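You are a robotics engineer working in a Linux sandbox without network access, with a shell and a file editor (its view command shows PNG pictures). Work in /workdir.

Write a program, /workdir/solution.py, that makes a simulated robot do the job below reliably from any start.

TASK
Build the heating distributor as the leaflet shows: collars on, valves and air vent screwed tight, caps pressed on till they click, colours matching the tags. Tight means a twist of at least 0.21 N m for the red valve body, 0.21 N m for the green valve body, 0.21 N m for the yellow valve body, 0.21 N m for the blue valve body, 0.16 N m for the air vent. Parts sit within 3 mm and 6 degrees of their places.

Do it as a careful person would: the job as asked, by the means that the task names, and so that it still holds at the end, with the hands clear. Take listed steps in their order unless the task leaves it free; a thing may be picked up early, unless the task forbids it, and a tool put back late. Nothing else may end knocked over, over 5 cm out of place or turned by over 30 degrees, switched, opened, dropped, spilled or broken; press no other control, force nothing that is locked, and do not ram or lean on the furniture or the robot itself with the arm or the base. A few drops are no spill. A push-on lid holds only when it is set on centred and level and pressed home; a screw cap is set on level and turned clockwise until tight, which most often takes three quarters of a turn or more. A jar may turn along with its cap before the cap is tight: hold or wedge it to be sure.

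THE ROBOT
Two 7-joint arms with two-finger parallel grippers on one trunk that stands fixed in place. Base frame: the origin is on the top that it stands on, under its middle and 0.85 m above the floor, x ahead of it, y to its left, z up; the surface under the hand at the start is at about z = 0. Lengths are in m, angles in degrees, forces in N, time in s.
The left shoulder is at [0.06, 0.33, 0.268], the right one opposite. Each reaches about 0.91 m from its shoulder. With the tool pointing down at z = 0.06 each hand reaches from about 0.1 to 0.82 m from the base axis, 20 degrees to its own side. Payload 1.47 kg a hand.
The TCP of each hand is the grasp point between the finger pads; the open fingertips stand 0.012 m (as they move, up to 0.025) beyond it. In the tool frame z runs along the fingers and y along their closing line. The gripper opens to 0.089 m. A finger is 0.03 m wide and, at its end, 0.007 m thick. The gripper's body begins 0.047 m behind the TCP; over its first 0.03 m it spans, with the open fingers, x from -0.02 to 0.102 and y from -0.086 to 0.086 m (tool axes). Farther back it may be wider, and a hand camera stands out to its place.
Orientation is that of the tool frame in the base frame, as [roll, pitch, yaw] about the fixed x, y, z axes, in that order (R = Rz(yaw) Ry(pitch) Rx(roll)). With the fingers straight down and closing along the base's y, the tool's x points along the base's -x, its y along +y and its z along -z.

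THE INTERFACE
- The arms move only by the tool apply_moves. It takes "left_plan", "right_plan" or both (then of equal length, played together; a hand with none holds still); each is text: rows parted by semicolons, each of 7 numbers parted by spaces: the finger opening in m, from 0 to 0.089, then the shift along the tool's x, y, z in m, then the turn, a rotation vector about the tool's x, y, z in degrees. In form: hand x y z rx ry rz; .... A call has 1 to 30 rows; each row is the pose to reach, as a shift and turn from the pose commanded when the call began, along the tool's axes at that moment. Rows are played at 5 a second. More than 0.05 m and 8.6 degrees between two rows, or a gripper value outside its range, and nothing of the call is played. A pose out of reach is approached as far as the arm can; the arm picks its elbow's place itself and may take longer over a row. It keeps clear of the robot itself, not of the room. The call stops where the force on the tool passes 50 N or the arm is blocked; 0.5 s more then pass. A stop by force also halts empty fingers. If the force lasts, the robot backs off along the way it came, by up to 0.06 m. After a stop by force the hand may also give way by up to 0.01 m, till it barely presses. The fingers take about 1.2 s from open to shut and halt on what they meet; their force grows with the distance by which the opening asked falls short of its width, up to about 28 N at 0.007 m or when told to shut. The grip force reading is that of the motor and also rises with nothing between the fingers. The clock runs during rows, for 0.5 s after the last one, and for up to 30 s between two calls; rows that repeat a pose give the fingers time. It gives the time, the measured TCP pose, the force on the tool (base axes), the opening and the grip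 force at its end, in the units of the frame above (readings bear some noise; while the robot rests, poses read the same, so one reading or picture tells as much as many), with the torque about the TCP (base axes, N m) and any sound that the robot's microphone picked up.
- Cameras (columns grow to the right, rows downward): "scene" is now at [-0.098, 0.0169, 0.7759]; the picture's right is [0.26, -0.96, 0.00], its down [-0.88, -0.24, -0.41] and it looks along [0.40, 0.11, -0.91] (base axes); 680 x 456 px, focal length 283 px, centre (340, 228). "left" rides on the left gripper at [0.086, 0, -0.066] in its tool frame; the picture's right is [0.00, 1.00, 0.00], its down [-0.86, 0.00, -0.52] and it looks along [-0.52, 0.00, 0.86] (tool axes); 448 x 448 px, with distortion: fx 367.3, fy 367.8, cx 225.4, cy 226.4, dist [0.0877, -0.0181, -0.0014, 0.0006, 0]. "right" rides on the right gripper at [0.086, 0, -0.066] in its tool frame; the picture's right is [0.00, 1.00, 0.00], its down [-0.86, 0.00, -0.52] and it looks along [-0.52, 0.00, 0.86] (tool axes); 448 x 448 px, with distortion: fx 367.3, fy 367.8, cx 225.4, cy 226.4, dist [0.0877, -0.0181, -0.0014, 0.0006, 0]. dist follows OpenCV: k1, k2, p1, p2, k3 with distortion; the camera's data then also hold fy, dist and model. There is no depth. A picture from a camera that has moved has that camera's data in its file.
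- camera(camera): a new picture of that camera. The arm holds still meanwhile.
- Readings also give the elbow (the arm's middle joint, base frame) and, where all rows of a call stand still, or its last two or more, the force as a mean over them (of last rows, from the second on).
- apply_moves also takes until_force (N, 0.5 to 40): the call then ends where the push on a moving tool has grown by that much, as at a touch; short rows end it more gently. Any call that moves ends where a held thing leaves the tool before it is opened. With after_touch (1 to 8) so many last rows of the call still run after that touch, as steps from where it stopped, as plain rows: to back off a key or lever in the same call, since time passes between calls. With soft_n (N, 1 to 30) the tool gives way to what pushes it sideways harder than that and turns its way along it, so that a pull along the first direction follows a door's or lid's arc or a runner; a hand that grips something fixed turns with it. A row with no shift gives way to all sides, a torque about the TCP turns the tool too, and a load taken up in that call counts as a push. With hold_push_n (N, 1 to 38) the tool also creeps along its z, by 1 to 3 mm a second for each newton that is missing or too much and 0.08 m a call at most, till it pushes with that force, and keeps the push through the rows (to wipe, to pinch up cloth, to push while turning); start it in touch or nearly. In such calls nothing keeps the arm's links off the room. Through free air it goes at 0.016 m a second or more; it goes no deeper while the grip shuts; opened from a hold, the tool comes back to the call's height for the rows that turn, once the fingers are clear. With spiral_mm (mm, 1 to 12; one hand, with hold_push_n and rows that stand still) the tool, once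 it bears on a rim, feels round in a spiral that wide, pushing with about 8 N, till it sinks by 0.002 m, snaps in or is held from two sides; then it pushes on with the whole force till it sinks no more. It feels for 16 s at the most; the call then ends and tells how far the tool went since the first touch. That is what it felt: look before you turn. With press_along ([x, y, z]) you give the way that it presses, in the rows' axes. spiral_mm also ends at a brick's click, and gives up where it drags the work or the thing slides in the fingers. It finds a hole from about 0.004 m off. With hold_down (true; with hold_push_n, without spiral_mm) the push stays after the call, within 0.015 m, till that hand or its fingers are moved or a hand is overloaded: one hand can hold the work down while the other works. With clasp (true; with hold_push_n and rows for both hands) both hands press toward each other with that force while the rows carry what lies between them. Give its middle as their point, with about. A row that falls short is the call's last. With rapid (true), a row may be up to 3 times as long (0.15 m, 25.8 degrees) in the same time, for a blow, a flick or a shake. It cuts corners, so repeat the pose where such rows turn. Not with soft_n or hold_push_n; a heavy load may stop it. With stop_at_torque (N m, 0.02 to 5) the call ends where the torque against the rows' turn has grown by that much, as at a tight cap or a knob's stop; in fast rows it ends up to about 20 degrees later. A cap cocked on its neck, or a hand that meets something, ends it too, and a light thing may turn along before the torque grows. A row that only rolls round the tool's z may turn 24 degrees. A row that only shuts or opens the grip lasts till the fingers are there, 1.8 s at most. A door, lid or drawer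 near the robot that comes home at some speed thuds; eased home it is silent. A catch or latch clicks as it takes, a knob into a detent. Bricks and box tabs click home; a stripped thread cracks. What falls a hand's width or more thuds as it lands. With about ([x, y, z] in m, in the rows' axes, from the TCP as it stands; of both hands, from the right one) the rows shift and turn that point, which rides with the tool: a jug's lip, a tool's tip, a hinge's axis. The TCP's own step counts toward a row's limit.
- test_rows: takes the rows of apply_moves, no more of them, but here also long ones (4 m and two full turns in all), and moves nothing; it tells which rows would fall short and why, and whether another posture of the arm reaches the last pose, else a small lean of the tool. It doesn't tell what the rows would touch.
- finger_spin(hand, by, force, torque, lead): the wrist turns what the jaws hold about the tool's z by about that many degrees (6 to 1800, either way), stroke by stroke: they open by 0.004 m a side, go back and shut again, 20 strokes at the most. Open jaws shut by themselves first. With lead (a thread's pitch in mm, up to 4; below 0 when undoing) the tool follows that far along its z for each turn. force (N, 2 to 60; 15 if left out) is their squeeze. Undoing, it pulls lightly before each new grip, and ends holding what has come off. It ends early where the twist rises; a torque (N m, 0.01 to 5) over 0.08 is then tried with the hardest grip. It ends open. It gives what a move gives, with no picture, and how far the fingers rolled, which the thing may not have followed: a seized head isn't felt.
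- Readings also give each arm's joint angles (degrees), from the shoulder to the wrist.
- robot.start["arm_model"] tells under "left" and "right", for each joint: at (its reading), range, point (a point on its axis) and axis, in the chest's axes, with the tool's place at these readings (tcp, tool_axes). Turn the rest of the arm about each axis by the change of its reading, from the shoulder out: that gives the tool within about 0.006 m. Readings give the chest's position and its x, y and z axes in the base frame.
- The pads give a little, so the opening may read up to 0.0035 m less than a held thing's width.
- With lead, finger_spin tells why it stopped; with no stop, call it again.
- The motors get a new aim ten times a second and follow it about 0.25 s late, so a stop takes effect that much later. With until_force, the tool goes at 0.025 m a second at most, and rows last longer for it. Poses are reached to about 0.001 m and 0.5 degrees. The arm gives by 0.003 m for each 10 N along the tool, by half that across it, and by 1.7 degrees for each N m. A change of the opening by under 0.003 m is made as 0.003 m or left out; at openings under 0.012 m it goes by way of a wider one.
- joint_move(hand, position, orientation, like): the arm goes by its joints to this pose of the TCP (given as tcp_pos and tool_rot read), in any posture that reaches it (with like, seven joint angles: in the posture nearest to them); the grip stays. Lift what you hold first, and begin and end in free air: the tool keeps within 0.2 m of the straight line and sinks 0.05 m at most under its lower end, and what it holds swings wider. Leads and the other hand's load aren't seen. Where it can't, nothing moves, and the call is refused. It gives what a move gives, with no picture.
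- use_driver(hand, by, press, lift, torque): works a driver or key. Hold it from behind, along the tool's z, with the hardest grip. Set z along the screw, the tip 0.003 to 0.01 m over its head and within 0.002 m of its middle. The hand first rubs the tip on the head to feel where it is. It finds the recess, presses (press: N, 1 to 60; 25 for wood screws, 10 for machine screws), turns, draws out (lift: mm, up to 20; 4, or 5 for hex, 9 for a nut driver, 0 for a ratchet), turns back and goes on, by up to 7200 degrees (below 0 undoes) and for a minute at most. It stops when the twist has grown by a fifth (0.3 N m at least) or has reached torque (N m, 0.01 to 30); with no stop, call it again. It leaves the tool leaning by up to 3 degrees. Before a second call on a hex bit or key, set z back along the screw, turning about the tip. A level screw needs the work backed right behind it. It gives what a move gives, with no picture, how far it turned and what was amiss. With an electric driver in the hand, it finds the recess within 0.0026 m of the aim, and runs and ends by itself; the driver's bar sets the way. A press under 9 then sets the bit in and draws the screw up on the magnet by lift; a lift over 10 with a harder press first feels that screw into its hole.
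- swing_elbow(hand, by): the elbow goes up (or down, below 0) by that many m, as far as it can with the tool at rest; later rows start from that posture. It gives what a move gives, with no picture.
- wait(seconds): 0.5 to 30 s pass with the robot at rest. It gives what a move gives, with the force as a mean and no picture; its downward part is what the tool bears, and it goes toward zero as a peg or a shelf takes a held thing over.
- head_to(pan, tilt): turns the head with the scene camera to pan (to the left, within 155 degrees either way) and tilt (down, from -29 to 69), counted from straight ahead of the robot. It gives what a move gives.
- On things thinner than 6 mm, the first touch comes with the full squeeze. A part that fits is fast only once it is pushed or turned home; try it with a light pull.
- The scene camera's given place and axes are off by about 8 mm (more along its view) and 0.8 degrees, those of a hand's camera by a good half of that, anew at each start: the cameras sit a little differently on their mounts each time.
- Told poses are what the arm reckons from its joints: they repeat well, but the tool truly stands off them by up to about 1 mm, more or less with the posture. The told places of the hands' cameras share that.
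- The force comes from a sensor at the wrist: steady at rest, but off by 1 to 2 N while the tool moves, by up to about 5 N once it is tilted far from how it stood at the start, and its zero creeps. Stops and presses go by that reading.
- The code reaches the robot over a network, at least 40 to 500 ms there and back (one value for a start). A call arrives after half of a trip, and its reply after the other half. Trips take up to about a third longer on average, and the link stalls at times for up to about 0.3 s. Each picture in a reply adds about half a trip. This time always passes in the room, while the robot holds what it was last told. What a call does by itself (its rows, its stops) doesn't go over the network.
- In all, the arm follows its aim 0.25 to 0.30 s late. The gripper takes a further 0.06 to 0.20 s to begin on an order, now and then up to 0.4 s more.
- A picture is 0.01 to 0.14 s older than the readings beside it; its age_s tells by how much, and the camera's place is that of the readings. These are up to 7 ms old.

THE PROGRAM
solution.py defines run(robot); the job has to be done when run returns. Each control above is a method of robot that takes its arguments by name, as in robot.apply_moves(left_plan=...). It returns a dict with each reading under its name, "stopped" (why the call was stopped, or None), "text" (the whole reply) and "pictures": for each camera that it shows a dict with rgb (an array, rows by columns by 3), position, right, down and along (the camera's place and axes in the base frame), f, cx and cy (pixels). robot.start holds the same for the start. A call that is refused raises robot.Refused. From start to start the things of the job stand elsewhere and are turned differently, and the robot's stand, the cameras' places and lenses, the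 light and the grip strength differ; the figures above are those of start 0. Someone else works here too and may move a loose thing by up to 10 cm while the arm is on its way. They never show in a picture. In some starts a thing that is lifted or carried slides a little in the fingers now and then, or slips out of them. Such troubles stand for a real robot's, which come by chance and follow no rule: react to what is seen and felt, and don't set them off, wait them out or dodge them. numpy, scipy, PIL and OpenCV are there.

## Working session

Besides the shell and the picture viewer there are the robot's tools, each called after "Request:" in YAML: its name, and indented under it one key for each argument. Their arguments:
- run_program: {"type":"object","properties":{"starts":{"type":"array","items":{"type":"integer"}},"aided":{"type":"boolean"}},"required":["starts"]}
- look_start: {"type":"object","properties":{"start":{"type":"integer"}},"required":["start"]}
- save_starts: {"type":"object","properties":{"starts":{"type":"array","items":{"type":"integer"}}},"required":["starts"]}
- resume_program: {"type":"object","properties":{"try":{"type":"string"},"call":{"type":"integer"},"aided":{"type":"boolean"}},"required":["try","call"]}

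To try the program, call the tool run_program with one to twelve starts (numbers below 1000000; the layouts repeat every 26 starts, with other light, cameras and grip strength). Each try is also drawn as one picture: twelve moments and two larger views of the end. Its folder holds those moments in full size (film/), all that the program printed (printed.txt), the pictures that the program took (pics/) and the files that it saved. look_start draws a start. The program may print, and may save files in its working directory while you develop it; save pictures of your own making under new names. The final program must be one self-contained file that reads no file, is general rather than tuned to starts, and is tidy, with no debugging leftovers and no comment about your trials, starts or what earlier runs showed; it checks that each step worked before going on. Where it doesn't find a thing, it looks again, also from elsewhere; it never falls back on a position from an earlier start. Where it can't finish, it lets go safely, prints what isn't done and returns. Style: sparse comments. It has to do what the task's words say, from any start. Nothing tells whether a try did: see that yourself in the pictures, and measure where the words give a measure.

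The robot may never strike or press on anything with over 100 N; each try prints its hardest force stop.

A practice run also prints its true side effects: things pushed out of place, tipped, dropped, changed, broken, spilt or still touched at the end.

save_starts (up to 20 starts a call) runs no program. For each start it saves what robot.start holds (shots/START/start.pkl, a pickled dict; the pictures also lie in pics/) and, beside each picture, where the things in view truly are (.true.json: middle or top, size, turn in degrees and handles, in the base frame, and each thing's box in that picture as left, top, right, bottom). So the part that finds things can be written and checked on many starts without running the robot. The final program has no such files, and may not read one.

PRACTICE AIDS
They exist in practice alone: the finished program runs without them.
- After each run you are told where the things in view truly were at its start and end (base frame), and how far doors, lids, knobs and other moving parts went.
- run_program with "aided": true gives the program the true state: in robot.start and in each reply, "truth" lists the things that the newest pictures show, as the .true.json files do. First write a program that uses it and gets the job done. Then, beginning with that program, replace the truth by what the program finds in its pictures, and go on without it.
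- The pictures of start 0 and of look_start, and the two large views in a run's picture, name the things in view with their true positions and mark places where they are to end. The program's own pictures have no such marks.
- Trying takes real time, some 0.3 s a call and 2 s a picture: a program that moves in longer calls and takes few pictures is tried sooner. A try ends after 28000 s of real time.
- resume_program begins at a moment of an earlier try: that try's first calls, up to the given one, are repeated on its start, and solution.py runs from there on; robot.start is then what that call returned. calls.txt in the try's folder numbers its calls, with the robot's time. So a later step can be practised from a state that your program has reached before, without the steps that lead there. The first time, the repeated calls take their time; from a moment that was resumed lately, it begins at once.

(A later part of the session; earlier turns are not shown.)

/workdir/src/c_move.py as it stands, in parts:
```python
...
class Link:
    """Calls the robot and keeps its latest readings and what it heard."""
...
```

Request:
run_program:
  starts: [2,3,5,7,9,11,16,20]
  aided: true

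```text
start 2: the program ran to its end; ended at 85 s after 49 calls; force stops 2, the hardest at 117 N; side effects: none; picture: runs/011_start2/film.png
truly, at the start (base frame, m): distributor bar middle [0.295, -0.17, 0.044], turned -92.0 degrees; seal collar middle [0.222, 0.309, 0.009], turned 10.0 degrees; seal collar middle [0.243, 0.225, 0.009], turned -93.0 degrees; seal collar middle [0.337, 0.169, 0.009], turned 16.0 degrees; seal collar middle [0.204, 0.071, 0.009], turned 52.0 degrees; red valve body middle [0.334, 0.223, 0.018], turned 179.0 degrees; red valve cap middle [0.223, -0.371, 0.017], turned 21.0 degrees; green valve body middle [0.327, 0.288, 0.028], turned -93.0 degrees; green valve cap middle [0.334, -0.439, 0.017], turned 135.0 degrees; yellow valve body middle [0.341, 0.105, 0.018], turned 53.0 degrees; yellow valve cap middle [0.303, -0.565, 0.017], turned 143.0 degrees; blue valve body middle [0.26, 0.086, 0.018], turned 110.0 degrees; blue valve cap middle [0.231, -0.567, 0.017], turned 178.0 degrees; air vent middle [0.315, -0.5, 0.019], turned 107.0 degrees; noodle pot middle [0.58, -0.135, 0.151], turned -90.0 degrees; canister lever middle [0.429, -0.263, 0.062], turned to 0.0 degrees (shut 0.0, open 45.0)
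truly, at the end (base frame, m): distributor bar middle [0.295, -0.17, 0.044], turned -92.0 degrees; seal collar middle [0.222, 0.309, 0.009], turned 10.0 degrees; seal collar middle [0.243, 0.225, 0.009], turned -93.0 degrees; seal collar middle [0.337, 0.169, 0.009], turned 16.0 degrees; seal collar middle [0.204, 0.071, 0.009], turned 52.0 degrees; red valve body middle [0.334, 0.223, 0.018], turned 179.0 degrees; red valve cap middle [0.223, -0.371, 0.017], turned 21.0 degrees; green valve body middle [0.327, 0.288, 0.028], turned -93.0 degrees; green valve cap middle [0.334, -0.439, 0.017], turned 135.0 degrees; yellow valve body middle [0.341, 0.105, 0.018], turned 53.0 degrees; yellow valve cap middle [0.303, -0.565, 0.017], turned 143.0 degrees; blue valve body middle [0.26, 0.086, 0.018], turned 110.0 degrees; blue valve cap middle [0.231, -0.567, 0.017], turned 178.0 degrees; air vent middle [0.315, -0.5, 0.019], turned 107.0 degrees; lid lock handle middle [0.647, 0.215, 0.248], turned to 0.0 degrees (shut 0.0, open 90.0); rice cooker lid middle [0.656, 0.215, 0.211], turned to -0.0 degrees (shut 0.0, open 92.0)
truly, parts that move: canister lever turns from 0 (shut) to 45 (open) degrees: 0 at the start, 0 to 0 on the way, 0 at the end; lid lock handle turns from 0 (shut) to 90 (open) degrees: 0 at the start, 0 to 0 on the way, 0 at the end; rice cooker lid turns from 0 (shut) to 92 (open) degrees: -0 at the start, -0 to -0 on the way, -0 at the end; rice cooker cancel button slides from 0 (shut) to 3 (open) mm: -0 at the start, -0 to -0 on the way, -0 at the end; rice cooker cook button slides from 0 (shut) to 3 (open) mm: -0 at the start, -0 to -0 on the way, -0 at the end; camping stove knob turns from 0 (shut) to 150 (open) degrees: 0 at the start, 0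 to 0 on the way, 0 at the end; canister cover turns from 0 (shut) to 88 (open) degrees: -0 at the start, -0 to -0 on the way, -0 at the end
TROUBLE the left arm was stopped on its way
TROUBLE the right arm was stopped on its way
TROUBLE no clear way for the left arm
TROUBLE the left arm was stopped on its way

start 3: the program ran to its end; ended at 94 s after 50 calls; force stops 0; side effects: none; picture: runs/011_start3/film.png
truly, at the start (base frame, m): distributor bar middle [0.262, 0.03, 0.044], turned 13.0 degrees; seal collar middle [0.255, 0.448, 0.009], turned 32.0 degrees; seal collar middle [0.234, 0.353, 0.009], turned -89.0 degrees; seal collar middle [0.277, 0.291, 0.009], turned -132.0 degrees; red valve body middle [0.301, 0.343, 0.018], turned -78.0 degrees; red valve cap middle [0.351, -0.205, 0.017], turned -63.0 degrees; green valve body middle [0.348, 0.463, 0.018], turned 30.0 degrees; green valve cap middle [0.244, -0.298, 0.017], turned -73.0 degrees; yellow valve body middle [0.335, 0.3, 0.028], turned -85.0 degrees; yellow valve cap middle [0.235, -0.243, 0.017], turned 77.0 degrees; blue valve body middle [0.273, 0.509, 0.018], turned -8.0 degrees; blue valve cap middle [0.295, -0.194, 0.017], turned 121.0 degrees; air vent middle [0.294, -0.374, 0.019], turned 119.0 degrees; canister lever middle [0.429, -0.063, 0.062], turned to 0.0 degrees (shut 0.0, open 45.0); camping stove knob middle [0.435, -0.12, 0.05], turned to 0.0 degrees (shut 0.0, open 150.0); canister cover middle [0.598, -0.12, 0.083], turned to -0.0 degrees (shut 0.0, open 88.0)
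truly, at the end (base frame, m): distributor bar middle [0.262, 0.03, 0.044], turned 13.0 degrees; seal collar middle [0.208, 0.512, 0.009], turned 110.0 degrees; seal collar middle [0.255, 0.448, 0.009], turned 32.0 degrees; seal collar middle [0.234, 0.353, 0.009], turned -89.0 degrees; seal collar middle [0.277, 0.291, 0.009], turned -132.0 degrees; red valve body middle [0.301, 0.343, 0.018], turned -78.0 degrees; red valve cap middle [0.351, -0.205, 0.017], turned -63.0 degrees; green valve body middle [0.348, 0.463, 0.018], turned 30.0 degrees; green valve cap middle [0.244, -0.298, 0.017], turned -73.0 degrees; yellow valve body middle [0.335, 0.3, 0.028], turned -85.0 degrees; yellow valve cap middle [0.235, -0.243, 0.017], turned 77.0 degrees; blue valve body middle [0.273, 0.509, 0.018], turned -8.0 degrees; blue valve cap middle [0.295, -0.194, 0.017], turned 121.0 degrees; air vent middle [0.294, -0.374, 0.019], turned 119.0 degrees; leaflet middle [0.296, -0.682, 0.133], turned -90.0 degrees; small grey tray middle [0.286, 0.397, 0.006], turned -85.0 degrees
truly, parts that move: canister lever turns from 0 (shut) to 45 (open) degrees: 0 at the start, 0 to 0 on the way, 0 at the end; camping stove knob turns from 0 (shut) to 150 (open) degrees: 0 at the start, 0 to 0 on the way, 0 at the end; canister cover turns from 0 (shut) to 88 (open) degrees: -0 at the start, -0 to -0 on the way, -0 at the end; rice cooker cancel button slides from 0 (shut) to 3 (open) mm: -0 at the start, -0 to -0 on the way, -0 at the end; rice cooker cook button slides from 0 (shut) to 3 (open) mm: -0 at the start, -0 to -0 on the way, -0 at the end; kitchen scale tare button slides from 0 (shut) to 2 (open) mm: -0 at the start, -0 to -0 on the way, -0 at the end

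start 5: the program ran to its end; ended at 105 s after 55 calls; force stops 0; side effects: none; picture: runs/011_start5/film.png
truly, at the start (base frame, m): distributor bar middle [0.224, 0.055, 0.044], turned 128.0 degrees; seal collar middle [0.231, 0.494, 0.009], turned -157.0 degrees; seal collar middle [0.256, 0.438, 0.009], turned -90.0 degrees; seal collar middle [0.287, 0.353, 0.009], turned 87.0 degrees; seal collar middle [0.256, 0.304, 0.009], turned -90.0 degrees; red valve body middle [0.335, 0.389, 0.018], turned -85.0 degrees; red valve cap middle [0.278, -0.321, 0.017], turned -1.0 degrees; green valve body middle [0.364, 0.516, 0.018], turned -103.0 degrees; green valve cap middle [0.265, -0.442, 0.017], turned -171.0 degrees; yellow valve body middle [0.336, 0.304, 0.028], turned -90.0 degrees; yellow valve cap middle [0.231, -0.392, 0.017], turned 56.0 degrees; blue valve body middle [0.336, 0.438, 0.028], turned -90.0 degrees; blue valve cap middle [0.327, -0.189, 0.017], turned 120.0 degrees; air vent middle [0.359, -0.336, 0.019], turned 124.0 degrees; canister lever middle [0.429, -0.063, 0.062], turned to 0.0 degrees (shut 0.0, open 45.0); lid lock handle middle [0.647, 0.415, 0.248], turned to 0.0 degrees (shut 0.0, open 90.0)
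truly, at the end (base frame, m): distributor bar middle [0.224, 0.055, 0.044], turned 128.0 degrees; seal collar middle [0.231, 0.494, 0.009], turned -157.0 degrees; seal collar middle [0.256, 0.438, 0.009], turned -90.0 degrees; seal collar middle [0.287, 0.353, 0.009], turned 87.0 degrees; seal collar middle [0.256, 0.304, 0.009], turned -90.0 degrees; red valve body middle [0.335, 0.389, 0.018], turned -85.0 degrees; red valve cap middle [0.278, -0.321, 0.017], turned -1.0 degrees; green valve body middle [0.364, 0.516, 0.018], turned -103.0 degrees; green valve cap middle [0.265, -0.442, 0.017], turned -171.0 degrees; yellow valve body middle [0.336, 0.304, 0.028], turned -90.0 degrees; yellow valve cap middle [0.231, -0.392, 0.017], turned 56.0 degrees; blue valve body middle [0.336, 0.438, 0.028], turned -90.0 degrees; blue valve cap middle [0.327, -0.189, 0.017], turned 120.0 degrees; air vent middle [0.359, -0.336, 0.019], turned 124.0 degrees; leaflet middle [0.296, -0.682, 0.133], turned -90.0 degrees; small grey tray middle [0.296, 0.405, 0.006], turned -90.0 degrees
truly, parts that move: canister lever turns from 0 (shut) to 45 (open) degrees: 0 at the start, 0 to 0 on the way, 0 at the end; lid lock handle turns from 0 (shut) to 90 (open) degrees: 0 at the start, 0 to 0 on the way, 0 at the end; camping stove knob turns from 0 (shut) to 150 (open) degrees: 0 at the start, 0 to 0 on the way, 0 at the end; rice cooker cancel button slides from 0 (shut) to 3 (open) mm: -0 at the start, -0 to -0 on the way, -0 at the end; rice cooker cook button slides from 0 (shut) to 3 (open) mm: -0 at the start, -0 to -0 on the way, -0 at the end

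start 7: the program ran to its end; ended at 97 s after 50 calls; force stops 0; side effects: none; picture: runs/011_start7/film.png
truly, at the start (base frame, m): distributor bar middle [0.248, 0.022, 0.044], turned -32.0 degrees; seal collar middle [0.241, 0.482, 0.009], turned 7.0 degrees; seal collar middle [0.251, 0.434, 0.009], turned -91.0 degrees; seal collar middle [0.25, 0.367, 0.009], turned -91.0 degrees; seal collar middle [0.249, 0.3, 0.009], turned -91.0 degrees; red valve body middle [0.327, 0.354, 0.018], turned 135.0 degrees; red valve cap middle [0.285, -0.183, 0.017], turned -116.0 degrees; green valve body middle [0.344, 0.399, 0.018], turned -106.0 degrees; green valve cap middle [0.27, -0.259, 0.017], turned -143.0 degrees; yellow valve body middle [0.25, 0.526, 0.018], turned 86.0 degrees; yellow valve cap middle [0.205, -0.245, 0.017], turned -25.0 degrees; blue valve body middle [0.297, 0.407, 0.018], turned 90.0 degrees; blue valve cap middle [0.29, -0.393, 0.017], turned 20.0 degrees; air vent middle [0.293, -0.341, 0.019], turned 108.0 degrees; canister lever middle [0.429, -0.063, 0.062], turned to 0.0 degrees (shut 0.0, open 45.0); noodle pot middle [0.58, 0.065, 0.151], turned -90.0 degrees
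truly, at the end (base frame, m): distributor bar middle [0.248, 0.022, 0.044], turned -32.0 degrees; seal collar middle [0.241, 0.482, 0.009], turned 7.0 degrees; seal collar middle [0.251, 0.434, 0.009], turned -91.0 degrees; seal collar middle [0.25, 0.367, 0.009], turned -91.0 degrees; seal collar middle [0.249, 0.3, 0.009], turned -91.0 degrees; red valve body middle [0.327, 0.354, 0.018], turned 135.0 degrees; red valve cap middle [0.285, -0.183, 0.017], turned -116.0 degrees; green valve body middle [0.344, 0.399, 0.018], turned -106.0 degrees; green valve cap middle [0.27, -0.259, 0.017], turned -143.0 degrees; yellow valve body middle [0.25, 0.526, 0.018], turned 86.0 degrees; yellow valve cap middle [0.205, -0.245, 0.017], turned -25.0 degrees; blue valve body middle [0.297, 0.407, 0.018], turned 90.0 degrees; blue valve cap middle [0.29, -0.393, 0.017], turned 20.0 degrees; air vent middle [0.293, -0.341, 0.019], turned 108.0 degrees; leaflet middle [0.263, -0.67, 0.133], turned -91.0 degrees; small grey tray middle [0.291, 0.401, 0.006], turned -91.0 degrees
truly, parts that move: canister lever turns from 0 (shut) to 45 (open) degrees: 0 at the start, 0 to 0 on the way, 0 at the end; camping stove knob turns from 0 (shut) to 150 (open) degrees: 0 at the start, 0 to 0 on the way, 0 at the end; rice cooker cancel button slides from 0 (shut) to 3 (open) mm: -0 at the start, -0 to -0 on the way, -0 at the end; rice cooker cook button slides from 0 (shut) to 3 (open) mm: -0 at the start, -0 to -0 on the way, -0 at the end

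start 9: the program ran to its end; ended at 81 s after 52 calls; force stops 0; side effects: none; picture: runs/011_start9/film.png
truly, at the start (base frame, m): distributor bar middle [0.239, -0.02, 0.044], turned 111.0 degrees; seal collar middle [0.216, 0.449, 0.009], turned -107.0 degrees; seal collar middle [0.246, 0.371, 0.009], turned -87.0 degrees; seal collar middle [0.249, 0.304, 0.009], turned -87.0 degrees; seal collar middle [0.281, 0.213, 0.009], turned -80.0 degrees; red valve body middle [0.329, 0.308, 0.028], turned -87.0 degrees; red valve cap middle [0.225, -0.357, 0.017], turned 116.0 degrees; green valve body middle [0.323, 0.442, 0.028], turned -87.0 degrees; green valve cap middle [0.276, -0.489, 0.017], turned -67.0 degrees; yellow valve body middle [0.363, 0.258, 0.018], turned -50.0 degrees; yellow valve cap middle [0.33, -0.278, 0.017], turned -2.0 degrees; blue valve body middle [0.326, 0.375, 0.028], turned -87.0 degrees; blue valve cap middle [0.352, -0.433, 0.017], turned 81.0 degrees; air vent middle [0.338, -0.376, 0.019], turned -167.0 degrees; noodle pot middle [0.58, 0.015, 0.151], turned -90.0 degrees; canister lever middle [0.429, -0.113, 0.062], turned to 0.0 degrees (shut 0.0, open 45.0)
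truly, at the end (base frame, m): distributor bar middle [0.239, -0.02, 0.044], turned 111.0 degrees; seal collar middle [0.216, 0.449, 0.009], turned -107.0 degrees; seal collar middle [0.246, 0.371, 0.009], turned -87.0 degrees; seal collar middle [0.249, 0.304, 0.009], turned -87.0 degrees; seal collar middle [0.281, 0.213, 0.009], turned -80.0 degrees; red valve body middle [0.329, 0.308, 0.028], turned -87.0 degrees; red valve cap middle [0.225, -0.357, 0.017], turned 116.0 degrees; green valve body middle [0.323, 0.442, 0.028], turned -87.0 degrees; green valve cap middle [0.276, -0.489, 0.017], turned -67.0 degrees; yellow valve body middle [0.363, 0.258, 0.018], turned -50.0 degrees; yellow valve cap middle [0.33, -0.278, 0.017], turned -2.0 degrees; blue valve body middle [0.326, 0.375, 0.028], turned -87.0 degrees; blue valve cap middle [0.352, -0.433, 0.017], turned 81.0 degrees; air vent middle [0.338, -0.376, 0.019], turned -167.0 degrees; leaflet middle [0.296, -0.732, 0.133], turned -90.0 degrees; small blue tray middle [0.296, -0.365, 0.006], turned -90.0 degrees
truly, parts that move: canister lever turns from 0 (shut) to 45 (open) degrees: 0 at the start, 0 to 0 on the way, 0 at the end; camping stove knob turns from 0 (shut) to 150 (open) degrees: 0 at the start, 0 to 0 on the way, 0 at the end; rice cooker cancel button slides from 0 (shut) to 3 (open) mm: -0 at the start, -0 to -0 on the way, -0 at the end; rice cooker cook button slides from 0 (shut) to 3 (open) mm: -0 at the start, -0 to -0 on the way, -0 at the end; lid lock handle turns from 0 (shut) to 90 (open) degrees: 0 at the start, 0 to 0 on the way, 0 at the end

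start 11: the program ran to its end; ended at 86 s after 50 calls; force stops 0; side effects: none; picture: runs/011_start11/film.png
truly, at the start (base frame, m): distributor bar middle [0.27, -0.02, 0.044], turned -50.0 degrees; seal collar middle [0.267, 0.428, 0.009], turned 72.0 degrees; seal collar middle [0.256, 0.338, 0.009], turned -90.0 degrees; seal collar middle [0.259, 0.29, 0.009], turned 21.0 degrees; seal collar middle [0.227, 0.194, 0.009], turned 121.0 degrees; red valve body middle [0.336, 0.271, 0.028], turned -90.0 degrees; red valve cap middle [0.368, -0.515, 0.017], turned 69.0 degrees; green valve body middle [0.336, 0.405, 0.028], turned -90.0 degrees; green valve cap middle [0.271, -0.46, 0.017], turned 132.0 degrees; yellow valve body middle [0.361, 0.226, 0.018], turned 158.0 degrees; yellow valve cap middle [0.345, -0.451, 0.017], turned -32.0 degrees; blue valve body middle [0.336, 0.338, 0.028], turned -90.0 degrees; blue valve cap middle [0.279, -0.4, 0.017], turned 96.0 degrees; air vent middle [0.333, -0.321, 0.019], turned -81.0 degrees; camping stove knob middle [0.435, -0.22, 0.05], turned to 0.0 degrees (shut 0.0, open 150.0); canister lever middle [0.429, -0.163, 0.062], turned to 0.0 degrees (shut 0.0, open 45.0)
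truly, at the end (base frame, m): distributor bar middle [0.27, -0.02, 0.044], turned -50.0 degrees; seal collar middle [0.267, 0.428, 0.009], turned 72.0 degrees; seal collar middle [0.256, 0.338, 0.009], turned -90.0 degrees; seal collar middle [0.259, 0.29, 0.009], turned 21.0 degrees; seal collar middle [0.227, 0.194, 0.009], turned 121.0 degrees; red valve body middle [0.336, 0.271, 0.028], turned -90.0 degrees; red valve cap middle [0.368, -0.515, 0.017], turned 69.0 degrees; green valve body middle [0.336, 0.405, 0.028], turned -90.0 degrees; green valve cap middle [0.271, -0.46, 0.017], turned 132.0 degrees; yellow valve body middle [0.361, 0.226, 0.018], turned 158.0 degrees; yellow valve cap middle [0.345, -0.451, 0.017], turned -32.0 degrees; blue valve body middle [0.336, 0.338, 0.028], turned -90.0 degrees; blue valve cap middle [0.279, -0.4, 0.017], turned 96.0 degrees; air vent middle [0.333, -0.321, 0.019], turned -81.0 degrees; leaflet middle [0.286, -0.786, 0.133], turned -91.0 degrees; small blue tray middle [0.296, -0.415, 0.006], turned -90.0 degrees
truly, parts that move: camping stove knob turns from 0 (shut) to 150 (open) degrees: 0 at the start, 0 to 0 on the way, 0 at the end; canister lever turns from 0 (shut) to 45 (open) degrees: 0 at the start, 0 to 0 on the way, 0 at the end; kitchen scale tare button slides from 0 (shut) to 2 (open) mm: -0 at the start, -0 to -0 on the way, -0 at the end; rice cooker cancel button slides from 0 (shut) to 3 (open) mm: -0 at the start, -0 to -0 on the way, -0 at the end; rice cooker cook button slides from 0 (shut) to 3 (open) mm: -0 at the start, -0 to -0 on the way, -0 at the end; lid lock handle turns from 0 (shut) to 90 (open) degrees: 0 at the start, 0 to 0 on the way, 0 at the end

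start 16: the program ran to its end; ended at 86 s after 48 calls; force stops 0; side effects: none; picture: runs/011_start16/film.png
truly, at the start (base frame, m): distributor bar middle [0.255, 0.066, 0.044], turned 163.0 degrees; seal collar middle [0.248, 0.527, 0.009], turned -101.0 degrees; seal collar middle [0.228, 0.382, 0.009], turned -65.0 degrees; seal collar middle [0.21, 0.329, 0.009], turned -101.0 degrees; red valve body middle [0.301, 0.38, 0.028], turned -101.0 degrees; red valve cap middle [0.213, -0.276, 0.017], turned -80.0 degrees; green valve body middle [0.344, 0.49, 0.018], turned 119.0 degrees; green valve cap middle [0.272, -0.28, 0.017], turned 91.0 degrees; yellow valve body middle [0.308, 0.305, 0.018], turned -79.0 degrees; yellow valve cap middle [0.337, -0.296, 0.017], turned 42.0 degrees; blue valve body middle [0.286, 0.464, 0.018], turned 143.0 degrees; blue valve cap middle [0.311, -0.197, 0.017], turned -102.0 degrees; air vent middle [0.251, -0.134, 0.019], turned -88.0 degrees; canister lever middle [0.429, -0.013, 0.062], turned to 0.0 degrees (shut 0.0, open 45.0); camping stove knob middle [0.435, -0.07, 0.05], turned to 0.0 degrees (shut 0.0, open 150.0); noodle pot middle [0.58, 0.115, 0.151], turned -90.0 degrees
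truly, at the end (base frame, m): distributor bar middle [0.255, 0.066, 0.044], turned 163.0 degrees; seal collar middle [0.248, 0.527, 0.009], turned -101.0 degrees; seal collar middle [0.218, 0.476, 0.009], turned 124.0 degrees; seal collar middle [0.228, 0.382, 0.009], turned -65.0 degrees; seal collar middle [0.21, 0.329, 0.009], turned -101.0 degrees; red valve body middle [0.301, 0.38, 0.028], turned -101.0 degrees; red valve cap middle [0.213, -0.276, 0.017], turned -80.0 degrees; green valve body middle [0.344, 0.49, 0.018], turned 119.0 degrees; green valve cap middle [0.272, -0.28, 0.017], turned 91.0 degrees; yellow valve body middle [0.308, 0.305, 0.018], turned -79.0 degrees; yellow valve cap middle [0.337, -0.296, 0.017], turned 42.0 degrees; blue valve body middle [0.286, 0.464, 0.018], turned 143.0 degrees; blue valve cap middle [0.311, -0.197, 0.017], turned -102.0 degrees; air vent middle [0.251, -0.134, 0.019], turned -88.0 degrees; leaflet middle [0.285, -0.627, 0.133], turned -92.0 degrees; small grey tray middle [0.268, 0.421, 0.006], turned -101.0 degrees
truly, parts that move: canister lever turns from 0 (shut) to 45 (open) degrees: 0 at the start, 0 to 0 on the way, 0 at the end; camping stove knob turns from 0 (shut) to 150 (open) degrees: 0 at the start, 0 to 0 on the way, 0 at the end; rice cooker cancel button slides from 0 (shut) to 3 (open) mm: -0 at the start, -0 to -0 on the way, -0 at the end; rice cooker cook button slides from 0 (shut) to 3 (open) mm: -0 at the start, -0 to -0 on the way, -0 at the end; kitchen scale tare button slides from 0 (shut) to 2 (open) mm: -0 at the start, -0 to -0 on the way, -0 at the end
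TROUBLE no clear way for the left arm

start 20: the program ran to its end; ended at 106 s after 54 calls; force stops 2, the hardest at 125 N; side effects: none; picture: runs/011_start20/film.png
truly, at the start (base frame, m): distributor bar middle [0.238, -0.153, 0.044], turned -101.0 degrees; seal collar middle [0.224, 0.303, 0.009], turned 82.0 degrees; seal collar middle [0.277, 0.254, 0.009], turned 132.0 degrees; seal collar middle [0.224, 0.173, 0.009], turned 124.0 degrees; seal collar middle [0.247, 0.105, 0.009], turned -91.0 degrees; red valve body middle [0.305, 0.154, 0.018], turned 56.0 degrees; red valve cap middle [0.215, -0.467, 0.017], turned -173.0 degrees; green valve body middle [0.337, 0.324, 0.018], turned 78.0 degrees; green valve cap middle [0.341, -0.377, 0.017], turned -124.0 degrees; yellow valve body middle [0.353, 0.123, 0.018], turned 57.0 degrees; yellow valve cap middle [0.268, -0.558, 0.017], turned -105.0 degrees; blue valve body middle [0.36, 0.227, 0.018], turned -3.0 degrees; blue valve cap middle [0.319, -0.451, 0.017], turned -82.0 degrees; air vent middle [0.34, -0.526, 0.019], turned 170.0 degrees; noodle pot middle [0.58, -0.135, 0.151], turned -90.0 degrees; canister lever middle [0.429, -0.263, 0.062], turned to 0.0 degrees (shut 0.0, open 45.0)
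truly, at the end (base frame, m): distributor bar middle [0.238, -0.153, 0.044], turned -101.0 degrees; seal collar middle [0.224, 0.303, 0.009], turned 82.0 degrees; seal collar middle [0.277, 0.254, 0.009], turned 132.0 degrees; seal collar middle [0.224, 0.173, 0.009], turned 124.0 degrees; seal collar middle [0.247, 0.105, 0.009], turned -91.0 degrees; red valve body middle [0.305, 0.154, 0.018], turned 56.0 degrees; red valve cap middle [0.215, -0.467, 0.017], turned -173.0 degrees; green valve body middle [0.337, 0.324, 0.018], turned 78.0 degrees; green valve cap middle [0.341, -0.377, 0.017], turned -124.0 degrees; yellow valve body middle [0.353, 0.123, 0.018], turned 57.0 degrees; yellow valve cap middle [0.268, -0.558, 0.017], turned -105.0 degrees; blue valve body middle [0.36, 0.227, 0.018], turned -3.0 degrees; blue valve cap middle [0.319, -0.451, 0.017], turned -82.0 degrees; air vent middle [0.34, -0.526, 0.019], turned 170.0 degrees; lid lock handle middle [0.647, 0.215, 0.248], turned to 0.0 degrees (shut 0.0, open 90.0); small blue tray middle [0.286, -0.49, 0.006], turned -93.0 degrees
truly, parts that move: canister lever turns from 0 (shut) to 45 (open) degrees: 0 at the start, 0 to 0 on the way, 0 at the end; lid lock handle turns from 0 (shut) to 90 (open) degrees: 0 at the start, 0 to 0 on the way, 0 at the end; kitchen scale tare button slides from 0 (shut) to 2 (open) mm: -0 at the start, -0 to -0 on the way, -0 at the end; camping stove knob turns from 0 (shut) to 150 (open) degrees: 0 at the start, 0 to 0 on the way, 0 at the end; canister cover turns from 0 (shut) to 88 (open) degrees: -0 at the start, -0 to -0 on the way, -0 at the end; rice cooker cancel button slides from 0 (shut) to 3 (open) mm: -0 at the start, -0 to -0 on the way, -0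 at the end; rice cooker cook button slides from 0 (shut) to 3 (open) mm: -0 at the start, -0 to -0 on the way, -0 at the end; rice cooker lid turns from 0 (shut) to 92 (open) degrees: -0 at the start, -0 to -0 on the way, -0 at the end
TROUBLE the left arm was stopped on its way
TROUBLE the left arm was stopped on its way
```

```bash
cd /workdir; cut -c1-330 runs/011_start2/calls.txt | head -60; echo; cut -c1-200 runs/011_start20/calls.txt | grep -n -i stop
```

```text
1 1.6 s joint_move
2 2.3 s joint_move
3 4.1 s joint_move
4 5.8 s joint_move
5 5.9 s camera
6 9.8 s joint_move
7 13.6 s joint_move
8 17.1 s joint_move
9 20.5 s joint_move
10 20.6 s camera
11 22.9 s joint_move
12 24.4 s joint_move
13 24.4 s camera
14 28.3 s joint_move
15 32.1 s joint_move
16 32.2 s camera
17 35.9 s joint_move
18 39.4 s joint_move
19 39.5 s camera
20 41.5 s joint_move
21 41.6 s camera
22 45.5 s joint_move
23 49.2 s joint_move
24 49.3 s camera
25 51.1 s joint_move
26 51.2 s camera
27 52.5 s joint_move
28 52.5 s camera
29 54.0 s joint_move
30 55.4 s joint_move
31 56.6 s joint_move
32 59.0 s joint_move
33 60.7 s joint_move
34 60.8 s camera
35 65.4 s joint_move
36 69.1 s joint_move
37 69.2 s camera
38 70.6 s joint_move
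39 70.6 s camera
40 74.5 s joint_move
41 78.3 s joint_move
42 78.4 s camera
43 80.1 s joint_move
44 80.2 s camera
45 81.3 s joint_move
46 81.4 s camera
47 83.6 s joint_move
48 84.8 s head_to
49 84.9 s camera
```

View /workdir/runs/011_start2/film.png

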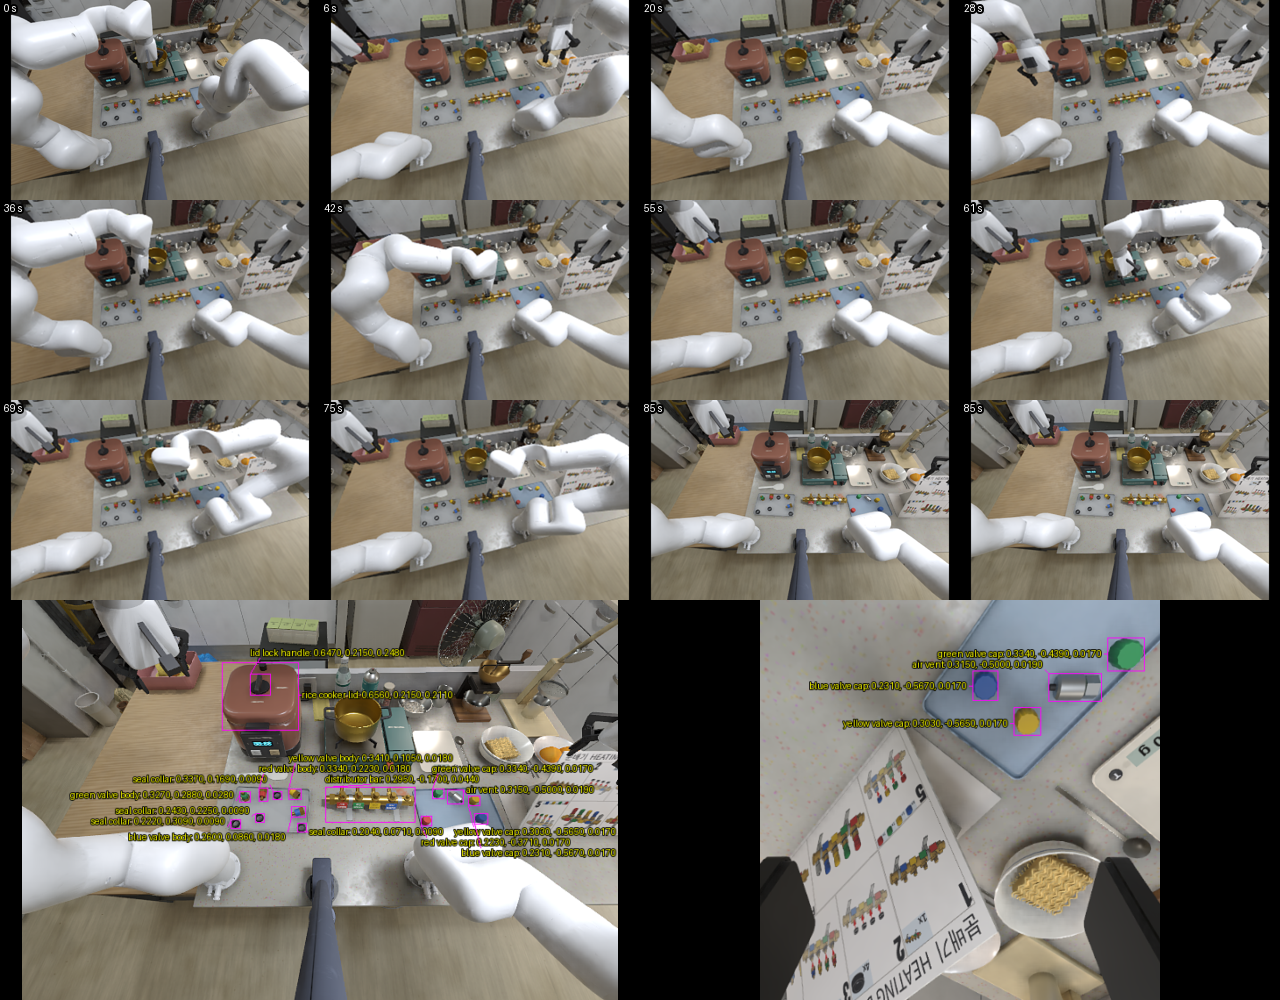

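```bash
cd /workdir; cat > dev/logged.py <<'EOF'
_call = Link.call
def _logged(self, name, **a):
    before = {k: v for k, v in self.reading.items() if 'joint' in k}
    try:
        r = _call(self, name, **a)
    except Trouble as e:
        open('log.txt', 'a').write(f'## {name} {a}\nREFUSED {e}\n'); raise
    show = {k: (np.round(v, 3).tolist() if isinstance(v, list) else v) for k, v in a.items()}
    open('log.txt', 'a').write(f'## {name} {show}\n' + (r['text'] if name != 'camera' else '') + '\n')
    return r
Link.call = _logged
EOF
cat src/a_geom.py src/b_arm.py src/c_move.py dev/logged.py dev/collect.py > solution.py
```

```text
(no output)
```

Request:
run_program:
  starts: [2]
  aided: true

```text
start 2: the program ran to its end; ended at 84 s after 49 calls; force stops 2, the hardest at 117 N; side effects: none; picture: runs/012_start2/film.png
truly, at the start (base frame, m): distributor bar middle [0.295, -0.17, 0.044], turned -92.0 degrees; seal collar middle [0.222, 0.309, 0.009], turned 10.0 degrees; seal collar middle [0.243, 0.225, 0.009], turned -93.0 degrees; seal collar middle [0.337, 0.169, 0.009], turned 16.0 degrees; seal collar middle [0.204, 0.071, 0.009], turned 52.0 degrees; red valve body middle [0.334, 0.223, 0.018], turned 179.0 degrees; red valve cap middle [0.223, -0.371, 0.017], turned 21.0 degrees; green valve body middle [0.327, 0.288, 0.028], turned -93.0 degrees; green valve cap middle [0.334, -0.439, 0.017], turned 135.0 degrees; yellow valve body middle [0.341, 0.105, 0.018], turned 53.0 degrees; yellow valve cap middle [0.303, -0.565, 0.017], turned 143.0 degrees; blue valve body middle [0.26, 0.086, 0.018], turned 110.0 degrees; blue valve cap middle [0.231, -0.567, 0.017], turned 178.0 degrees; air vent middle [0.315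, -0.5, 0.019], turned 107.0 degrees; noodle pot middle [0.58, -0.135, 0.151], turned -90.0 degrees; canister lever middle [0.429, -0.263, 0.062], turned to 0.0 degrees (shut 0.0, open 45.0)
truly, at the end (base frame, m): distributor bar middle [0.295, -0.17, 0.044], turned -92.0 degrees; seal collar middle [0.222, 0.309, 0.009], turned 10.0 degrees; seal collar middle [0.243, 0.225, 0.009], turned -93.0 degrees; seal collar middle [0.337, 0.169, 0.009], turned 16.0 degrees; seal collar middle [0.204, 0.071, 0.009], turned 52.0 degrees; red valve body middle [0.334, 0.223, 0.018], turned 179.0 degrees; red valve cap middle [0.223, -0.371, 0.017], turned 21.0 degrees; green valve body middle [0.327, 0.288, 0.028], turned -93.0 degrees; green valve cap middle [0.334, -0.439, 0.017], turned 135.0 degrees; yellow valve body middle [0.341, 0.105, 0.018], turned 53.0 degrees; yellow valve cap middle [0.303, -0.565, 0.017], turned 143.0 degrees; blue valve body middle [0.26, 0.086, 0.018], turned 110.0 degrees; blue valve cap middle [0.231, -0.567, 0.017], turned 178.0 degrees; air vent middle [0.315, -0.5, 0.019], turned 107.0 degrees; lid lock handle middle [0.647, 0.215, 0.248], turned to 0.0 degrees (shut 0.0, open 90.0); rice cooker lid middle [0.656, 0.215, 0.211], turned to -0.0 degrees (shut 0.0, open 92.0)
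truly, parts that move: canister lever turns from 0 (shut) to 45 (open) degrees: 0 at the start, 0 to 0 on the way, 0 at the end; lid lock handle turns from 0 (shut) to 90 (open) degrees: 0 at the start, 0 to 0 on the way, 0 at the end; rice cooker lid turns from 0 (shut) to 92 (open) degrees: -0 at the start, -0 to -0 on the way, -0 at the end; rice cooker cancel button slides from 0 (shut) to 3 (open) mm: -0 at the start, -0 to -0 on the way, -0 at the end; rice cooker cook button slides from 0 (shut) to 3 (open) mm: -0 at the start, -0 to -0 on the way, -0 at the end; camping stove knob turns from 0 (shut) to 150 (open) degrees: 0 at the start, 0 to 0 on the way, 0 at the end; canister cover turns from 0 (shut) to 88 (open) degrees: -0 at the start, -0 to -0 on the way, -0 at the end
TROUBLE the left arm was stopped on its way
TROUBLE the right arm was stopped on its way
TROUBLE no clear way for the left arm
TROUBLE the left arm was stopped on its way
```

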